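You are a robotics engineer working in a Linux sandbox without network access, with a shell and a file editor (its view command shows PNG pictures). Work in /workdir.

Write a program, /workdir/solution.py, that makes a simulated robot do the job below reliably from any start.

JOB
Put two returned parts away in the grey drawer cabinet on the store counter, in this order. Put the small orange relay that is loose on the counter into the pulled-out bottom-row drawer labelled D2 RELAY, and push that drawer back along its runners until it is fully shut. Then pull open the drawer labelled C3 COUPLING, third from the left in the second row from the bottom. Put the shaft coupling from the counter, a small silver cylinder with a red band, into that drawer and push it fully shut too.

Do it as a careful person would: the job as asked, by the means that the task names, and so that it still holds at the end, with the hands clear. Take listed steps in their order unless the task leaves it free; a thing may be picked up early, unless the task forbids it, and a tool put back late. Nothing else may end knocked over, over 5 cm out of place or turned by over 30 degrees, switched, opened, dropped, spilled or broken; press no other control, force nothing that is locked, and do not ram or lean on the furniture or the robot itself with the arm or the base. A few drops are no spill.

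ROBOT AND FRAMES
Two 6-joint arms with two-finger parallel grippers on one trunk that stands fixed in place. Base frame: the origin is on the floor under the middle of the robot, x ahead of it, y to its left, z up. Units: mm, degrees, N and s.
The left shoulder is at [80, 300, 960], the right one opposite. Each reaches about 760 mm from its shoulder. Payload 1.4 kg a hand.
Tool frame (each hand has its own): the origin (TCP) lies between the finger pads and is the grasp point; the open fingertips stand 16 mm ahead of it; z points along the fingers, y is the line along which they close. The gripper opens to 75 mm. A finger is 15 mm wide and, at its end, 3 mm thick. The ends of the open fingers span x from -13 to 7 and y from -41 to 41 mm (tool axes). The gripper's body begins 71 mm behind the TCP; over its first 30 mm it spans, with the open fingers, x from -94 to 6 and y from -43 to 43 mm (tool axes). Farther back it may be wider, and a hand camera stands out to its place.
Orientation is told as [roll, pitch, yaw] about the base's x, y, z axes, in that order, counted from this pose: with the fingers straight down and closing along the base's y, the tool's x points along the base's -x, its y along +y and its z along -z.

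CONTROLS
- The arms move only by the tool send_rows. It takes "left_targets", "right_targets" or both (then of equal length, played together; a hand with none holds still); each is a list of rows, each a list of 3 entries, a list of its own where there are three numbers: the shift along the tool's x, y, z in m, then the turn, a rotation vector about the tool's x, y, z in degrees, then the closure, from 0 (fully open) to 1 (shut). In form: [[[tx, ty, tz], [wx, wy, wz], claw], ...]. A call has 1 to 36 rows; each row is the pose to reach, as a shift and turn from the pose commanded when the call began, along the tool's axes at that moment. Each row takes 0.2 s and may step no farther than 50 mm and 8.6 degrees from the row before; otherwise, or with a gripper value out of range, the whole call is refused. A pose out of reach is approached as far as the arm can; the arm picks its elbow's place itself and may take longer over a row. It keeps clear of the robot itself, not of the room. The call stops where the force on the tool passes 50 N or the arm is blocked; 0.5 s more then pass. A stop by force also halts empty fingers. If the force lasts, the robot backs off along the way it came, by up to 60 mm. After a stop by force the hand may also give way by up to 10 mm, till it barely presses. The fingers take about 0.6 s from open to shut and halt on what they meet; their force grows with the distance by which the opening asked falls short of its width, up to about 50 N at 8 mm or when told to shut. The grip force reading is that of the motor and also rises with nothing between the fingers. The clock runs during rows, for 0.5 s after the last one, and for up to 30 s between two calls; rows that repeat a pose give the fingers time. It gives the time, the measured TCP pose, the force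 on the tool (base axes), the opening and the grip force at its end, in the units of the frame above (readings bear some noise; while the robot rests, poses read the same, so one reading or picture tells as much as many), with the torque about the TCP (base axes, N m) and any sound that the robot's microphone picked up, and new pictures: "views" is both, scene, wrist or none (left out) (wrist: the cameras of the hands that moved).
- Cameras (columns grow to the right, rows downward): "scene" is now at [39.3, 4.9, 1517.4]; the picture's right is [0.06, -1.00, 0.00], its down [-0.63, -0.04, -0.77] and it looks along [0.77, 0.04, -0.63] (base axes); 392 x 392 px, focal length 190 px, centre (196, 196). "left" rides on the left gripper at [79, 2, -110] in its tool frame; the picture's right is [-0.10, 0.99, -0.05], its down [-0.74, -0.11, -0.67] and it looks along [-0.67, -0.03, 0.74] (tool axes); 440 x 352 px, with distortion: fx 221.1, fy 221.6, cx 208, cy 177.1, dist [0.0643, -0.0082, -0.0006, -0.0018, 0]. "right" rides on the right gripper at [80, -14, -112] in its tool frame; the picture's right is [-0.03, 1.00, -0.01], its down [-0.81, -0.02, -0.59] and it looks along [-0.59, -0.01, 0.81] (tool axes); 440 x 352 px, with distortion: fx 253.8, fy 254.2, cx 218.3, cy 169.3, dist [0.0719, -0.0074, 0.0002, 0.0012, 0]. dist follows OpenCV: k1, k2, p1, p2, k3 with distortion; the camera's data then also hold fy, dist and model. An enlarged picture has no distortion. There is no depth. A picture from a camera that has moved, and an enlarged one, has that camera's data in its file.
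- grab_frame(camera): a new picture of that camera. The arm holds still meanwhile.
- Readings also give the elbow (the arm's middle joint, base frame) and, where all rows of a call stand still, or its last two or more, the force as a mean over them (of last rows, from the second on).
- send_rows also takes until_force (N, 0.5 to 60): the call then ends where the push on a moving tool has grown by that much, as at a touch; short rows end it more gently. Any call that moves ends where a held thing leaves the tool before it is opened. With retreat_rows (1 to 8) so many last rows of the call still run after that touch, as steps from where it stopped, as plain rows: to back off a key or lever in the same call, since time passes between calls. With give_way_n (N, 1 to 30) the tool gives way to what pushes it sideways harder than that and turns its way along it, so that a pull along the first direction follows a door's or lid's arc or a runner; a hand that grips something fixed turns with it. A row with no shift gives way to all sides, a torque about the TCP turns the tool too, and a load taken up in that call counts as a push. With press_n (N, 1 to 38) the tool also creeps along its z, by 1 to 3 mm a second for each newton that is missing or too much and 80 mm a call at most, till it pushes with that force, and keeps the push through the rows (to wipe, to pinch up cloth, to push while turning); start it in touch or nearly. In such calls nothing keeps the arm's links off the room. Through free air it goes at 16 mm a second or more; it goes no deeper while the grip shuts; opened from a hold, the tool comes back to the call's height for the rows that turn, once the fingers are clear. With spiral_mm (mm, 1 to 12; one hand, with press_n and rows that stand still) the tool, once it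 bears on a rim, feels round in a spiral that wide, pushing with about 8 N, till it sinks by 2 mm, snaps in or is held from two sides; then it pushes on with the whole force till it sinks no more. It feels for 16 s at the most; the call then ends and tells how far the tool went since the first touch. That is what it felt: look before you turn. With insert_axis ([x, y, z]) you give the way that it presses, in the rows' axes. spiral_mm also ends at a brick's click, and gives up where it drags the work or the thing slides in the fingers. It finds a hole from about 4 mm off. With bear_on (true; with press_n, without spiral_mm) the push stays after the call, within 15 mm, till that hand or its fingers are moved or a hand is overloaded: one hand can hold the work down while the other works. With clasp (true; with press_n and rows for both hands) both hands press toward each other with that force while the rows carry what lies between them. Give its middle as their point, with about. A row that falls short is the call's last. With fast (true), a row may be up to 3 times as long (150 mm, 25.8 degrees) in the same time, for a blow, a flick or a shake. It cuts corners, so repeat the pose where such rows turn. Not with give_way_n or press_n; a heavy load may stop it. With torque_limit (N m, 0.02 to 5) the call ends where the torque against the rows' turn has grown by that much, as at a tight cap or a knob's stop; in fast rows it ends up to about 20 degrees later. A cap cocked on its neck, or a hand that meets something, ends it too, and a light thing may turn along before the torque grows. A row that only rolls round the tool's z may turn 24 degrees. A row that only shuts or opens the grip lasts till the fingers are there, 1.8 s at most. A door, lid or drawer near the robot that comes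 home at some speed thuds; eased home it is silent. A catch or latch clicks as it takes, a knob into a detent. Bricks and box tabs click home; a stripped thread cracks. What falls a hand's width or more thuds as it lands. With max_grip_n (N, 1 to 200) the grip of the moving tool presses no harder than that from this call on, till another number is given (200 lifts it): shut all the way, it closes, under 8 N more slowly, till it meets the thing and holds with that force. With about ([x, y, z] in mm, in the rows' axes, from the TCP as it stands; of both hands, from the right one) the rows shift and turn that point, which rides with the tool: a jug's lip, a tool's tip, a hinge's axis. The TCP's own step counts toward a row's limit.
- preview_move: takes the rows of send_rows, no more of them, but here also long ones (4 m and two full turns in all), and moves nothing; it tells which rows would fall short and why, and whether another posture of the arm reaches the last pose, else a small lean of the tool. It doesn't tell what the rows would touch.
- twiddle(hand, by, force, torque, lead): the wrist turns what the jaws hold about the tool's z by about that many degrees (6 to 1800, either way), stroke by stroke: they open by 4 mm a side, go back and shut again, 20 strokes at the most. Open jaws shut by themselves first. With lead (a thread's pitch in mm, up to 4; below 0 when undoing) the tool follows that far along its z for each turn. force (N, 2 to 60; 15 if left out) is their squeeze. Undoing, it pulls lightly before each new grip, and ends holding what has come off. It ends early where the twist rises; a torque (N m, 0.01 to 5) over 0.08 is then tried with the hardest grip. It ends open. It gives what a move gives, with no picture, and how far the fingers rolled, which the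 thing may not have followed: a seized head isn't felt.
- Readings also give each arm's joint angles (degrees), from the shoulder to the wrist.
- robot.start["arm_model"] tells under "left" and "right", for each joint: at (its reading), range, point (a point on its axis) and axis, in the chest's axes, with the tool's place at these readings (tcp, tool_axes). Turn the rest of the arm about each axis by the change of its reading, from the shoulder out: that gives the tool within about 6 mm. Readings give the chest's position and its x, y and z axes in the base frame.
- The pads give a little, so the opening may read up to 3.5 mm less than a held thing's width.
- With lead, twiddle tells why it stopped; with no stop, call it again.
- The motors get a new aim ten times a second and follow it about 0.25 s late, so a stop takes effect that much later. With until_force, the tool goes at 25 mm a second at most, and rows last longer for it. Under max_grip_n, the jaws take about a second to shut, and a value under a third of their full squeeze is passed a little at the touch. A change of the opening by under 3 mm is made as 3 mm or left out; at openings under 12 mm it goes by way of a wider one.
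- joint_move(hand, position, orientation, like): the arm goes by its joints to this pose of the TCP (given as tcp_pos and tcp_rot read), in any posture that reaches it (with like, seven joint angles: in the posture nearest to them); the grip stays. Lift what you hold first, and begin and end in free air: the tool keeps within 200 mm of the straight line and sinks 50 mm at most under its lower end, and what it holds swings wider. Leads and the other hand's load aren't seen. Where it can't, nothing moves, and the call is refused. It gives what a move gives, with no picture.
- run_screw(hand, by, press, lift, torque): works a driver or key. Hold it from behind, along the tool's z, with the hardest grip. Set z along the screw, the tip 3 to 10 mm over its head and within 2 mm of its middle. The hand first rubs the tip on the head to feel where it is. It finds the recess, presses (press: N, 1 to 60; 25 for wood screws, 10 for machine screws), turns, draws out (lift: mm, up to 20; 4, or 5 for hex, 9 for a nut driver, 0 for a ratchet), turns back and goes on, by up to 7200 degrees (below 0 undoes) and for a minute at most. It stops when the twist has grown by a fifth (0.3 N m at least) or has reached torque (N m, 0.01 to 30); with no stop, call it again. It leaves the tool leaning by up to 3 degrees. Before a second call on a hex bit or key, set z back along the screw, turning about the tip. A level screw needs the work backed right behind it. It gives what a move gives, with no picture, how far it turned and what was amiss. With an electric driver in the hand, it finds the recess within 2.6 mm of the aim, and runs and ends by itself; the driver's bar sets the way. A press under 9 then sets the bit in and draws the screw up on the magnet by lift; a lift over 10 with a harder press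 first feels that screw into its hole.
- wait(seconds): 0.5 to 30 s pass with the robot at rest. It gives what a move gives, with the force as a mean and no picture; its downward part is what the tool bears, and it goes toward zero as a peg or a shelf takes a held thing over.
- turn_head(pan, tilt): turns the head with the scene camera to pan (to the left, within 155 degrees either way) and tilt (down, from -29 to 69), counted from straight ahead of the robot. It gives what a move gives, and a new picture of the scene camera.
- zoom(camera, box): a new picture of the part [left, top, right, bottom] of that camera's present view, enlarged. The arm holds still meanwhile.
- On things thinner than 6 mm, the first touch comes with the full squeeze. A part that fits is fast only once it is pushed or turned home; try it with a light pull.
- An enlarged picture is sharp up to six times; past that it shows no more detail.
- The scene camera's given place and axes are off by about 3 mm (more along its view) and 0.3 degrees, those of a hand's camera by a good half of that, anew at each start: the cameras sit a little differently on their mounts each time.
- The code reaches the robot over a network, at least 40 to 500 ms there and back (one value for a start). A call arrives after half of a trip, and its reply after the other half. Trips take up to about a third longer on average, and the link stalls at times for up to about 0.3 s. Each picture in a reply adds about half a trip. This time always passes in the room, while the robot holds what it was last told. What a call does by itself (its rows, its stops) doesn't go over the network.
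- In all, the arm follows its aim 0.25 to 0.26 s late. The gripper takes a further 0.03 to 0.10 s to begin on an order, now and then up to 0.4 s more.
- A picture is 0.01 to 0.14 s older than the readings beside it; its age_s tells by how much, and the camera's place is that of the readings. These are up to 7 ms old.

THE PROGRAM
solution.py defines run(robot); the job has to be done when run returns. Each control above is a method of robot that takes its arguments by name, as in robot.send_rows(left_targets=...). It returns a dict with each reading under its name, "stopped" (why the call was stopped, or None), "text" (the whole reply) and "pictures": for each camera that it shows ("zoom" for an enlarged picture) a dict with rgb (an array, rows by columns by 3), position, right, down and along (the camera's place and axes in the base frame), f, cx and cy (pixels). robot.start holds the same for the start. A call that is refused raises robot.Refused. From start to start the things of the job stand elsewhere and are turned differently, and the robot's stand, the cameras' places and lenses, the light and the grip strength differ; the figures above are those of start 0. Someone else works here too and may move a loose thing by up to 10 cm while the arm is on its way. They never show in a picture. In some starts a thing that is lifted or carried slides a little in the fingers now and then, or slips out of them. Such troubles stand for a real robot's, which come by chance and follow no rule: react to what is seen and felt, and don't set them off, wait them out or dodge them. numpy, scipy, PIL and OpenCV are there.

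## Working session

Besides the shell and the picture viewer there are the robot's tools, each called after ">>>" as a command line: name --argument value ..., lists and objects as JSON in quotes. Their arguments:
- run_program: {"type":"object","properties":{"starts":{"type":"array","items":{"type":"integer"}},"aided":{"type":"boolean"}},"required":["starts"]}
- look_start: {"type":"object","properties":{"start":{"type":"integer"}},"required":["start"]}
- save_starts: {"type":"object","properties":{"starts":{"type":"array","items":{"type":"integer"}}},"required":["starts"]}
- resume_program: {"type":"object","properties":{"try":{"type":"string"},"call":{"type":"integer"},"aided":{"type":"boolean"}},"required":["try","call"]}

Start 0 reads:
t: 0.0
left_tcp_pos: [305.9, 300.3, 1033.2]
left_tcp_rot: [0.1, -0.2, -0.3]
left_wrist_force: [0.3, -0.6, 0.2]
left_moment: [-0.01, -0.01, -0.03]
left_grip_width: 75.2
left_gripper_force: 0.1
left_joint angles: [0.1, 4.8, 0.0, 87.4, 87.6, 90.1, -0.2]
left_elbow: [102.0, 300.0, 1223.1]
right_tcp_pos: [236.7, -463.1, 1034.7]
right_tcp_rot: [-0.7, 0.0, -0.3]
right_wrist_force: [0.7, -0.4, -0.9]
right_moment: [0.01, 0.0, -0.03]
right_grip_width: 75.2
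right_gripper_force: 0.0
right_joint angles: [-36.2, 1.3, 0.0, 90.8, 87.5, 90.6, -35.9]
right_elbow: [80.9, -315.0, 1224.1]
chest position: [0.0, -0.0, 959.9]
chest axes: [[1.0, 0.0, 0.0], [0.0, 1.0, 0.0], [0.0, 0.0, 1.0]]
head pan, tilt: [3.3, 39.3]
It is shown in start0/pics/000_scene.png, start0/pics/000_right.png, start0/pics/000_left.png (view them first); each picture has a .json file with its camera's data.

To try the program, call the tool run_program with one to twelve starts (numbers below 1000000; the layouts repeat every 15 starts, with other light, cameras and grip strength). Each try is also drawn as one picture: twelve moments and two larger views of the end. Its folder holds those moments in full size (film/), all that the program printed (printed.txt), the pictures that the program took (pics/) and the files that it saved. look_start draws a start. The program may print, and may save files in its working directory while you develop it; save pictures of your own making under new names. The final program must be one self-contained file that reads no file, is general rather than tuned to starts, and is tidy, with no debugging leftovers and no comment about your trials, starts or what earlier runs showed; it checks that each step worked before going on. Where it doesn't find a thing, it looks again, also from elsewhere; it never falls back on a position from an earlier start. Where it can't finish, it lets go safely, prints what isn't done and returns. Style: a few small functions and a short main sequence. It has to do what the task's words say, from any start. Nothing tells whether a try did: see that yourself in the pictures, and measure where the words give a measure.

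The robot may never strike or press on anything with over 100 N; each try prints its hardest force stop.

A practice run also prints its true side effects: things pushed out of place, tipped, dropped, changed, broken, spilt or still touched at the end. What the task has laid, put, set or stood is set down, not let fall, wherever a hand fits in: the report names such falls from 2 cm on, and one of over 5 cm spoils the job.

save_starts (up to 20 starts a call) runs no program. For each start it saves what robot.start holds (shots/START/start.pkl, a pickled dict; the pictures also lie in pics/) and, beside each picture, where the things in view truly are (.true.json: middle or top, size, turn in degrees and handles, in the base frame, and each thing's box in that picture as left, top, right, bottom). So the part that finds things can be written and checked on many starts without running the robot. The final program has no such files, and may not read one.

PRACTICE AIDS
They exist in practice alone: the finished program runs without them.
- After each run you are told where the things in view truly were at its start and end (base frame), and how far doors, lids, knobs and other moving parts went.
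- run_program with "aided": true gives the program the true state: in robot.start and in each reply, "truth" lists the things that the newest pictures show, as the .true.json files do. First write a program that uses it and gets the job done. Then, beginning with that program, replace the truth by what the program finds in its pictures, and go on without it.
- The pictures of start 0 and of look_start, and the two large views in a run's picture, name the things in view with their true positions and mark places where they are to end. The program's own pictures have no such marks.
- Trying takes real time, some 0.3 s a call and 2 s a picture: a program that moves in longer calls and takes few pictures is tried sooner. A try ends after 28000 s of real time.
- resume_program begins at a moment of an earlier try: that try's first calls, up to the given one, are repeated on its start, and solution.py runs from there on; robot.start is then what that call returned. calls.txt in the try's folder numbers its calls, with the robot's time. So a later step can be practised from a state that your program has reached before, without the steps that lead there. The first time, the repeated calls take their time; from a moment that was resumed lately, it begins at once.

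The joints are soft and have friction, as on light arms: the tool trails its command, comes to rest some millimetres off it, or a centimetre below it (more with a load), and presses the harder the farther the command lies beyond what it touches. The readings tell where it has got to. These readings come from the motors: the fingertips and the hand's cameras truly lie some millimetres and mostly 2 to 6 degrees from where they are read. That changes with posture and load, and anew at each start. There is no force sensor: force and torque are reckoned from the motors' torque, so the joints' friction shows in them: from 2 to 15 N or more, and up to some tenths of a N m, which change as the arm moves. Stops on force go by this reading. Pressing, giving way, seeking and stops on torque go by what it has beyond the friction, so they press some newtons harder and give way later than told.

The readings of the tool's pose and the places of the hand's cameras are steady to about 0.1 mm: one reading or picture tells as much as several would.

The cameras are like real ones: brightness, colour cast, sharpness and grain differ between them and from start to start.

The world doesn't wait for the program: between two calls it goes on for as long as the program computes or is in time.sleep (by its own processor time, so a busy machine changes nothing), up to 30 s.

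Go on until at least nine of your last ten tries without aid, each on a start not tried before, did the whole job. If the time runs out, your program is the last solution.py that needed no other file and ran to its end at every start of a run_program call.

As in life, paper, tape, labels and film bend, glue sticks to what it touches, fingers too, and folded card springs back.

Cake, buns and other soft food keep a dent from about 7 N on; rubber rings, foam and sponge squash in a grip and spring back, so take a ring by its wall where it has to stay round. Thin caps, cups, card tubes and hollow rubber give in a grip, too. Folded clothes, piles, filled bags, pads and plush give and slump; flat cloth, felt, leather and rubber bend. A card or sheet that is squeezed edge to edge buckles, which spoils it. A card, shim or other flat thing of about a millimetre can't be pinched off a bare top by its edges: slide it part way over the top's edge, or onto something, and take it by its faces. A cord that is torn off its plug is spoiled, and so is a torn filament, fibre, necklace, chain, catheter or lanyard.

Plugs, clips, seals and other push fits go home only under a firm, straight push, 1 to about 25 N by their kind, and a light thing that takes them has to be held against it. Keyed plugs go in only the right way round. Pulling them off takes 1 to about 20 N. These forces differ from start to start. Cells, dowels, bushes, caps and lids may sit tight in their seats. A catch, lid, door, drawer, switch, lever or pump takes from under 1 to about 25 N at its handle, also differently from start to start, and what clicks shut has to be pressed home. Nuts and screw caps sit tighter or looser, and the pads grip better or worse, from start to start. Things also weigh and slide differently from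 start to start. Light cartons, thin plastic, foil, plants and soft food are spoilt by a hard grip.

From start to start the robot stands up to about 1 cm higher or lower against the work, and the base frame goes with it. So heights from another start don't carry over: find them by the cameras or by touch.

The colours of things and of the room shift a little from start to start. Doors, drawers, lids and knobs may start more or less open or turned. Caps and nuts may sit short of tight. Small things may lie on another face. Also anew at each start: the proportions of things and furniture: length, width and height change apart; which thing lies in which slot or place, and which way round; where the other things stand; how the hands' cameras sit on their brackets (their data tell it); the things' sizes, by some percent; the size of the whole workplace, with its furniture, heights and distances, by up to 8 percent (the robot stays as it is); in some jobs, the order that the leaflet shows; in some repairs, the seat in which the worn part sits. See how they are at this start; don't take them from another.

```bash
cd /workdir && ls -laR . | head -50 && cat start0/pics/*.json; nproc; python3 -c "import cv2, numpy, scipy; print(cv2.__version__, numpy.__version__, scipy.__version__)"
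```

```text
.:
total 16
drwxr-xr-x  4 agent agent 4096 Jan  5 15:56 .
drwxr-xr-x 22 root  root  4096 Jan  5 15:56 ..
drwxr-xr-x  2 agent agent 4096 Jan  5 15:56 pics
drwxr-xr-x  3 agent agent 4096 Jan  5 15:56 start0

./pics:
total 8
drwxr-xr-x 2 agent agent 4096 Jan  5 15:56 .
drwxr-xr-x 4 agent agent 4096 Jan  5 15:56 ..

./start0:
total 12
drwxr-xr-x 3 agent agent 4096 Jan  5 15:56 .
drwxr-xr-x 4 agent agent 4096 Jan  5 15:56 ..
drwxr-xr-x 2 agent agent 4096 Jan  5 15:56 pics

./start0/pics:
total 668
drwxr-xr-x 2 agent agent   4096 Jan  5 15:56 .
drwxr-xr-x 3 agent agent   4096 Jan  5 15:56 ..
-rw-r--r-- 1 agent agent    277 Jan  1  1970 000_left.json
-rw-r--r-- 1 agent agent 180542 Jan  1  1970 000_left.png
-rw-r--r-- 1 agent agent    275 Jan  1  1970 000_right.json
-rw-r--r-- 1 agent agent 198865 Jan  1  1970 000_right.png
-rw-r--r-- 1 agent agent    192 Jan  1  1970 000_scene.json
-rw-r--r-- 1 agent agent 274447 Jan  1  1970 000_scene.png
{"position": [226.7, 303.5, 1143.8], "right": [0.1035, 0.9931, 0.0555], "down": [0.7336, -0.1139, 0.6699], "along": [0.6716, -0.0286, -0.7404], "f": 221.1, "cx": 208.0, "cy": 177.1, "fy": 221.6, "dist": [0.0643, -0.0082, -0.0006, -0.0018, 0], "model": "radial", "age_s": 0.031}{"position": [156.6, -476.1, 1146.7], "right": [0.031, 0.9995, -0.0068], "down": [0.8093, -0.0211, 0.587], "along": [0.5866, -0.0238, -0.8096], "f": 253.8, "cx": 218.3, "cy": 169.3, "fy": 254.2, "dist": [0.0719, -0.0074, 0.0002, 0.0012, 0], "model": "radial", "age_s": 0.045}{"position": [39.3, 4.9, 1517.4], "right": [0.0578, -0.9983, 0.0], "down": [-0.6321, -0.0366, -0.774], "along": [0.7727, 0.0447, -0.6332], "f": 190.4, "cx": 196.0, "cy": 196.0, "age_s": 0.035}2
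4.12.0 2.3.5 1.16.1
```

View /workdir/start0/pics/000_scene.png

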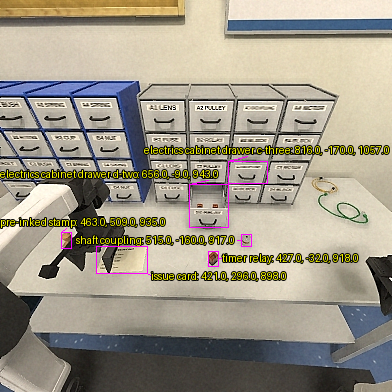

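View /workdir/start0/pics/000_right.png

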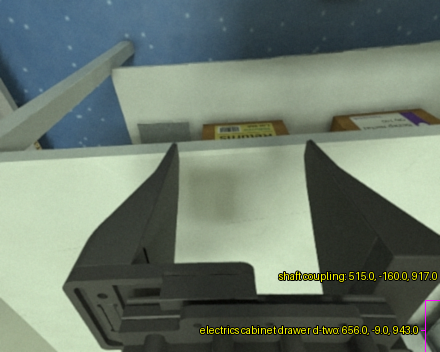

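View /workdir/start0/pics/000_left.png

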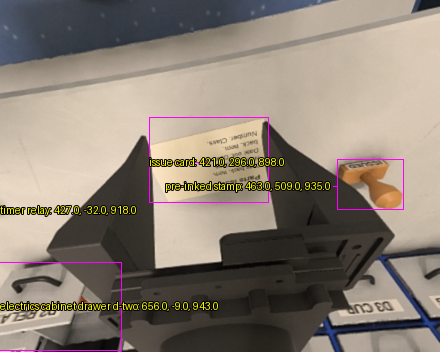

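>>> save_starts --starts '[0,1,2,3,4,5,6,7,8,9,10,11,12,13,14,15,16,17,18,19]'

```text
shots/0: start.pkl, pics/000_scene.true.json, pics/000_right.true.json, pics/000_left.true.json
shots/1: start.pkl, pics/000_scene.true.json, pics/000_right.true.json, pics/000_left.true.json
shots/2: start.pkl, pics/000_scene.true.json, pics/000_right.true.json, pics/000_left.true.json
shots/3: start.pkl, pics/000_scene.true.json, pics/000_right.true.json, pics/000_left.true.json
shots/4: start.pkl, pics/000_scene.true.json, pics/000_right.true.json, pics/000_left.true.json
shots/5: start.pkl, pics/000_scene.true.json, pics/000_right.true.json, pics/000_left.true.json
shots/6: start.pkl, pics/000_scene.true.json, pics/000_right.true.json, pics/000_left.true.json
shots/7: start.pkl, pics/000_scene.true.json, pics/000_right.true.json, pics/000_left.true.json
shots/8: start.pkl, pics/000_scene.true.json, pics/000_right.true.json, pics/000_left.true.json
shots/9: start.pkl, pics/000_scene.true.json, pics/000_right.true.json, pics/000_left.true.json
shots/10: start.pkl, pics/000_scene.true.json, pics/000_right.true.json, pics/000_left.true.json
shots/11: start.pkl, pics/000_scene.true.json, pics/000_right.true.json, pics/000_left.true.json
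shots/12: start.pkl, pics/000_scene.true.json, pics/000_right.true.json, pics/000_left.true.json
shots/13: start.pkl, pics/000_scene.true.json, pics/000_right.true.json, pics/000_left.true.json
shots/14: start.pkl, pics/000_scene.true.json, pics/000_right.true.json, pics/000_left.true.json
shots/15: start.pkl, pics/000_scene.true.json, pics/000_right.true.json, pics/000_left.true.json
shots/16: start.pkl, pics/000_scene.true.json, pics/000_right.true.json, pics/000_left.true.json
shots/17: start.pkl, pics/000_scene.true.json, pics/000_right.true.json, pics/000_left.true.json
shots/18: start.pkl, pics/000_scene.true.json, pics/000_right.true.json, pics/000_left.true.json
shots/19: start.pkl, pics/000_scene.true.json, pics/000_right.true.json, pics/000_left.true.json
```

>>> look_start --start 1

```text
t: 0.0
left_tcp_pos: [396.9, 302.3, 885.4]
left_tcp_rot: [0.2, -0.1, 0.1]
left_wrist_force: [0.4, 0.2, -0.8]
left_moment: [0.05, 0.02, -0.02]
left_grip_width: 75.2
left_gripper_force: 0.1
left_joint angles: [-0.2, 26.6, 0.0, 93.4, 59.9, 90.2, -0.2]
left_elbow: [198.0, 300.8, 1196.0]
right_tcp_pos: [397.6, -301.8, 884.1]
right_tcp_rot: [0.1, -0.2, 0.0]
right_wrist_force: [-0.1, -1.0, 0.2]
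right_moment: [0.01, 0.0, -0.02]
right_grip_width: 75.2
right_gripper_force: 0.1
right_joint angles: [-0.3, 26.8, 0.0, 93.3, 59.7, 89.9, -0.3]
right_elbow: [199.1, -300.9, 1196.0]
chest position: [0.0, 0.1, 959.9]
chest axes: [[1.0, 0.0, 0.0], [0.0, 1.0, 0.0], [0.0, 0.0, 1.0]]
head pan, tilt: [-13.7, 39.7]
pictures: runs/002_start1/pics/000_scene.png, runs/002_start1/pics/000_right.png, runs/002_start1/pics/000_left.png
```

```bash
cd /workdir && ls shots/0 shots/0/pics; cat shots/0/pics/000_scene.true.json; echo; cat shots/1/pics/000_scene.true.json; python3 -c "
import pickle
d=pickle.load(open('shots/0/start.pkl','rb'))
for k,v in d.items():
    if k=='pictures':
        for c,p in v.items(): print(c,{a:(b.shape if a=='rgb' else b) for a,b in p.items()})
    else: print(k,repr(v))
"
```

```text
shots/0:
pics
start.pkl

shots/0/pics:
000_left.json
000_left.png
000_left.true.json
000_right.json
000_right.png
000_right.true.json
000_scene.json
000_scene.png
000_scene.true.json
{"time_s": 0.0, "things": [{"name": "timer relay", "centre": [427.0, -32.0, 918.0], "size": [30.0, 23.0, 40.0], "yaw": -46.0, "tilt": 0, "foot_top_z": [898.0, 938.0], "box": [208, 251, 218, 266]}, {"name": "electrics cabinet drawer d-two", "centre": [656.0, -9.0, 943.0], "handles": [[551.0, -12.0, 956.0]], "moves": "slides", "axis": [-1.0, -0.03, 0.0], "now": 156.1, "shut_open": [0.0, 156.0], "box": [189, 184, 228, 227]}, {"name": "electrics cabinet drawer c-three", "centre": [816.0, -170.0, 1057.0], "handles": [[712.0, -173.0, 1070.0]], "moves": "slides", "axis": [-1.0, -0.03, 0.0], "now": 0.0, "shut_open": [0.0, 156.0], "box": [228, 161, 267, 183]}, {"name": "shaft coupling", "centre": [515.0, -160.0, 917.0], "size": [31.0, 31.0, 38.0], "yaw": 7.0, "tilt": 0, "foot_top_z": [898.0, 936.0], "box":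 [241, 234, 251, 246]}, {"name": "issue card", "centre": [421.0, 296.0, 898.0], "size": [159.0, 106.0, 1.0], "yaw": -85.0, "tilt": 0, "foot_top_z": [898.0, 898.0], "box": [96, 246, 147, 273]}, {"name": "pre-inked stamp", "centre": [463.0, 509.0, 935.0], "size": [57.0, 30.0, 74.0], "yaw": -89.0, "tilt": 0, "foot_top_z": [898.0, 972.0], "box": [61, 232, 71, 248]}]}
{"time_s": 0.0, "things": [{"name": "timer relay", "centre": [536.0, -132.0, 827.0], "size": [27.0, 21.0, 36.0], "yaw": 8.0, "tilt": 0, "foot_top_z": [808.0, 845.0], "box": [191, 235, 197, 244]}, {"name": "electrics cabinet drawer d-two", "centre": [636.0, -23.0, 852.0], "handles": [[542.0, -19.0, 864.0]], "moves": "slides", "axis": [-1.0, 0.04, 0.0], "now": 141.0, "shut_open": [0.0, 141.0], "box": [153, 201, 183, 241]}, {"name": "electrics cabinet drawer c-three", "centre": [771.0, -167.0, 961.0], "handles": [[677.0, -163.0, 973.0]], "moves": "slides", "axis": [-1.0, 0.04, 0.0], "now": 0.0, "shut_open": [0.0, 141.0], "box": [178, 180, 205, 200]}, {"name": "shaft coupling", "centre": [462.0, -162.0, 826.0], "size": [31.0, 31.0, 36.0], "yaw": -8.0, "tilt": 0, "foot_top_z": [808.0, 844.0], "box": [201, 246, 208, 257]}, {"name": "issue card", "centre": [441.0, 250.0, 809.0], "size": [144.0, 96.0, 1.0], "yaw": -88.0, "tilt": 0, "foot_top_z": [808.0, 809.0], "box": [83, 265, 125, 298]}, {"name": "pre-inked stamp", "centre": [482.0, 441.0, 842.0], "size": [52.0, 27.0, 67.0], "yaw": -92.0, "tilt": 0, "foot_top_z": [808.0, 875.0], "box": [43, 271, 52, 286]}, {"name": "electrics cabinet drawer d-four", "centre": [765.0, -305.0, 852.0], "handles": [[671.0, -301.0, 864.0]], "moves": "slides", "axis": [-1.0, 0.04, 0.0], "now": 0.0, "shut_open": [0.0, 141.0], "box": [206, 195, 230, 212]}, {"name": "electrics cabinet drawer c-four",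 "centre": [765.0, -305.0, 961.0], "handles": [[671.0, -301.0, 973.0]], "moves": "slides", "axis": [-1.0, 0.04, 0.0], "now": -0.0, "shut_open": [0.0, 141.0], "box": [206, 177, 233, 196]}, {"name": "camera cable", "centre": [632.0, -598.0, 813.0], "corners": [[654.0, -555.0, 811.0], [575.0, -578.0, 816.0], [596.0, -651.0, 812.0], [700.0, -642.0, 814.0]], "top_z": 817.0}, {"name": "fittings cabinet drawer d-four", "centre": [788.0, 307.0, 850.0], "handles": [[692.0, 312.0, 862.0]], "moves": "slides", "axis": [-1.0, 0.04, 0.0], "now": 0.0, "shut_open": [0.0, 144.0], "box": [77, 211, 113, 230]}, {"name": "electrics cabinet drawer d-three", "centre": [771.0, -167.0, 852.0], "handles": [[677.0, -163.0, 864.0]], "moves": "slides", "axis": [-1.0, 0.04, 0.0], "now": 0.0, "shut_open": [0.0, 141.0], "box": [180, 198, 205, 215]}, {"name": "fittings cabinet drawer c-four", "centre": [788.0, 307.0, 956.0], "handles": [[692.0, 312.0, 968.0]], "moves": "slides", "axis": [-1.0, 0.04, 0.0], "now": 0.0, "shut_open": [0.0, 144.0], "box": [67, 194, 107, 215]}, {"name": "electrics cabinet drawer b-four", "centre": [765.0, -305.0, 1070.0], "handles": [[671.0, -301.0, 1082.0]], "moves": "slides", "axis": [-1.0, 0.04, 0.0], "now": 0.0, "shut_open": [0.0, 141.0], "box": [207, 157, 236, 179]}, {"name": "fittings cabinet drawer d-three", "centre": [794.0, 451.0, 850.0], "handles": [[698.0, 455.0, 862.0]], "moves": "slides", "axis": [-1.0, 0.04, 0.0], "now": 0.0, "shut_open": [0.0, 144.0], "box": [43, 216, 83, 231]}, {"name": "fittings cabinet drawer b-four", "centre": [788.0, 307.0, 1062.0], "handles": [[692.0, 312.0, 1073.0]], "moves": "slides", "axis": [-1.0, 0.04, 0.0], "now": 0.0, "shut_open": [0.0, 144.0], "box": [54, 173, 99, 197]}, {"name": "fittings cabinet drawer c-three", "centre": [794.0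, 451.0, 956.0], "handles": [[698.0, 455.0, 968.0]], "moves": "slides", "axis": [-1.0, 0.04, 0.0], "now": 0.0, "shut_open": [0.0, 144.0], "box": [29, 198, 73, 219]}]}stopped None
text 't: 0.0\nleft_tcp_pos: [305.9, 300.3, 1033.2]\nleft_tcp_rot: [0.1, -0.2, -0.3]\nleft_wrist_force: [0.3, -0.6, 0.2]\nleft_moment: [-0.01, -0.01, -0.03]\nleft_grip_width: 75.2\nleft_gripper_force: 0.1\nleft_joint angles: [0.1, 4.8, 0.0, 87.4, 87.6, 90.1, -0.2]\nleft_elbow: [102.0, 300.0, 1223.1]\nright_tcp_pos: [236.7, -463.1, 1034.7]\nright_tcp_rot: [-0.7, 0.0, -0.3]\nright_wrist_force: [0.7, -0.4, -0.9]\nright_moment: [0.01, 0.0, -0.03]\nright_grip_width: 75.2\nright_gripper_force: 0.0\nright_joint angles: [-36.2, 1.3, 0.0, 90.8, 87.5, 90.6, -35.9]\nright_elbow: [80.9, -315.0, 1224.1]\nchest position: [0.0, -0.0, 959.9]\nchest axes: [[1.0, 0.0, 0.0], [0.0, 1.0, 0.0], [0.0, 0.0, 1.0]]\nhead pan, tilt: [3.3, 39.3]'
t 0.0
left_tcp_pos [305.9, 300.3, 1033.2]
left_tcp_rot [0.1, -0.2, -0.3]
left_wrist_force [0.3, -0.6, 0.2]
left_moment [-0.01, -0.01, -0.03]
left_grip_width 75.2
left_gripper_force 0.1
left_joint angles [0.1, 4.8, 0.0, 87.4, 87.6, 90.1, -0.2]
left_elbow [102.0, 300.0, 1223.1]
right_tcp_pos [236.7, -463.1, 1034.7]
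right_tcp_rot [-0.7, 0.0, -0.3]
right_wrist_force [0.7, -0.4, -0.9]
right_moment [0.01, 0.0, -0.03]
right_grip_width 75.2
right_gripper_force 0.0
right_joint angles [-36.2, 1.3, 0.0, 90.8, 87.5, 90.6, -35.9]
right_elbow [80.9, -315.0, 1224.1]
chest position [0.0, -0.0, 959.9]
chest axes [[1.0, 0.0, 0.0], [0.0, 1.0, 0.0], [0.0, 0.0, 1.0]]
head pan, tilt [3.3, 39.3]
scene {'position': array([  39.3,    4.9, 1517.4]), 'right': array([ 0.0578, -0.9983,  0.    ]), 'down': array([-0.6321, -0.0366, -0.774 ]), 'along': array([ 0.7727,  0.0447, -0.6332]), 'f': 190.4, 'cx': 196.0, 'cy': 196.0, 'age_s': 0.035, 'rgb': (392, 392, 3)}
right {'position': array([ 156.6, -476.1, 1146.7]), 'right': array([ 0.031 ,  0.9995, -0.0068]), 'down': array([ 0.8093, -0.0211,  0.587 ]), 'along': array([ 0.5866, -0.0238, -0.8096]), 'f': 253.8, 'cx': 218.3, 'cy': 169.3, 'fy': 254.2, 'dist': array([ 0.0719, -0.0074,  0.0002,  0.0012,  0.    ]), 'model': 'radial', 'age_s': 0.045, 'rgb': (352, 440, 3)}
left {'position': array([ 226.7,  303.5, 1143.8]), 'right': array([0.1035, 0.9931, 0.0555]), 'down': array([ 0.7336, -0.1139,  0.6699]), 'along': array([ 0.6716, -0.0286, -0.7404]), 'f': 221.1, 'cx': 208.0, 'cy': 177.1, 'fy': 221.6, 'dist': array([ 0.0643, -0.0082, -0.0006, -0.0018,  0.    ]), 'model': 'radial', 'age_s': 0.031, 'rgb': (352, 440, 3)}
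arm_model {'left': {'at': [0.09, 4.75, 0.0, 87.45, 87.6, 90.09, -0.25], 'range': [[-148.0, 173.0], [-88.0, 118.0], [0.0, 0.0], [2.0, 175.0], [-88.0, 88.0], [2.0, 178.0], [-118.0, 118.0]], 'point': [[60.0, 300.0, -40.9], [80.0, 299.9, 0.0], [80.0, 299.9, 0.0], [101.9, 299.9, 263.1], [349.0, 299.5, 313.6], [388.8, 299.5, 239.8], [349.4, 299.6, 204.3]], 'axis': [[0.0, 0.0, -1.0], [0.0015, 1.0, 0.0], [0.0, 0.0, 0.0], [0.0015, 1.0, 0.0], [0.0015, 1.0, 0.0], [1.0, -0.0015, 0.0035], [-0.0035, -0.0016, 1.0]], 'slides': [False, False, False, False, False, False, False], 'tcp': [305.9, 300.1, 73.2], 'tool_axes': [[-1.0, 0.0058, -0.0035], [0.0058, 1.0, 0.0016], [0.0035, 0.0016, -1.0]]}, 'right': {'at': [-36.18, 1.31, 0.0, 90.8, 87.52, 90.56, -35.92], 'range': [[-148.0, 173.0], [-88.0, 118.0], [0.0, 0.0], [2.0, 175.0], [-88.0, 88.0], [2.0, 178.0], [-118.0, 118.0]], 'point': [[60.0, -300.0, -40.9], [76.2, -311.8, 0.0], [76.2, -311.8, 0.0], [81.0, -315.3, 263.9], [280.4, -461.2, 314.9], [312.7, -484.8, 241.1], [280.8, -461.9, 205.6]], 'axis': [[0.0, 0.0, 1.0], [0.5904, 0.8071, 0.0], [0.0, 0.0, 0.0], [0.5904, 0.8071, 0.0], [0.5904, 0.8071, 0.0], [-0.8071, 0.5904, -0.0064], [-0.0006, -0.0117, -0.9999]], 'slides': [False, False, False, False, False, False, False], 'tcp': [236.7, -463.2, 74.6], 'tool_axes': [[-1.0, 0.0047, 0.0005], [0.0046, 0.9999, -0.0117], [-0.0006, -0.0117, -0.9999]]}}
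```

```bash
cd /workdir && mkdir -p tmp && python3 -c "
import pickle,cv2,numpy as np
ims=[]
for s in range(20):
    d=pickle.load(open(f'shots/{s}/start.pkl','rb'))
    im=np.ascontiguousarray(d['pictures']['scene']['rgb'][:,:,::-1])
    im=cv2.resize(im,None,fx=1.5,fy=1.5,interpolation=cv2.INTER_CUBIC)
    cv2.putText(im,str(s),(5,25),0,1,(0,0,255),2)
    ims.append(im)
for k in range(3):
    cv2.imwrite(f'tmp/m{k}.png',np.vstack([np.hstack(ims[6*k+3*r:6*k+3*r+3]) for r in range(2)]))
"
```

```text
(no output)
```

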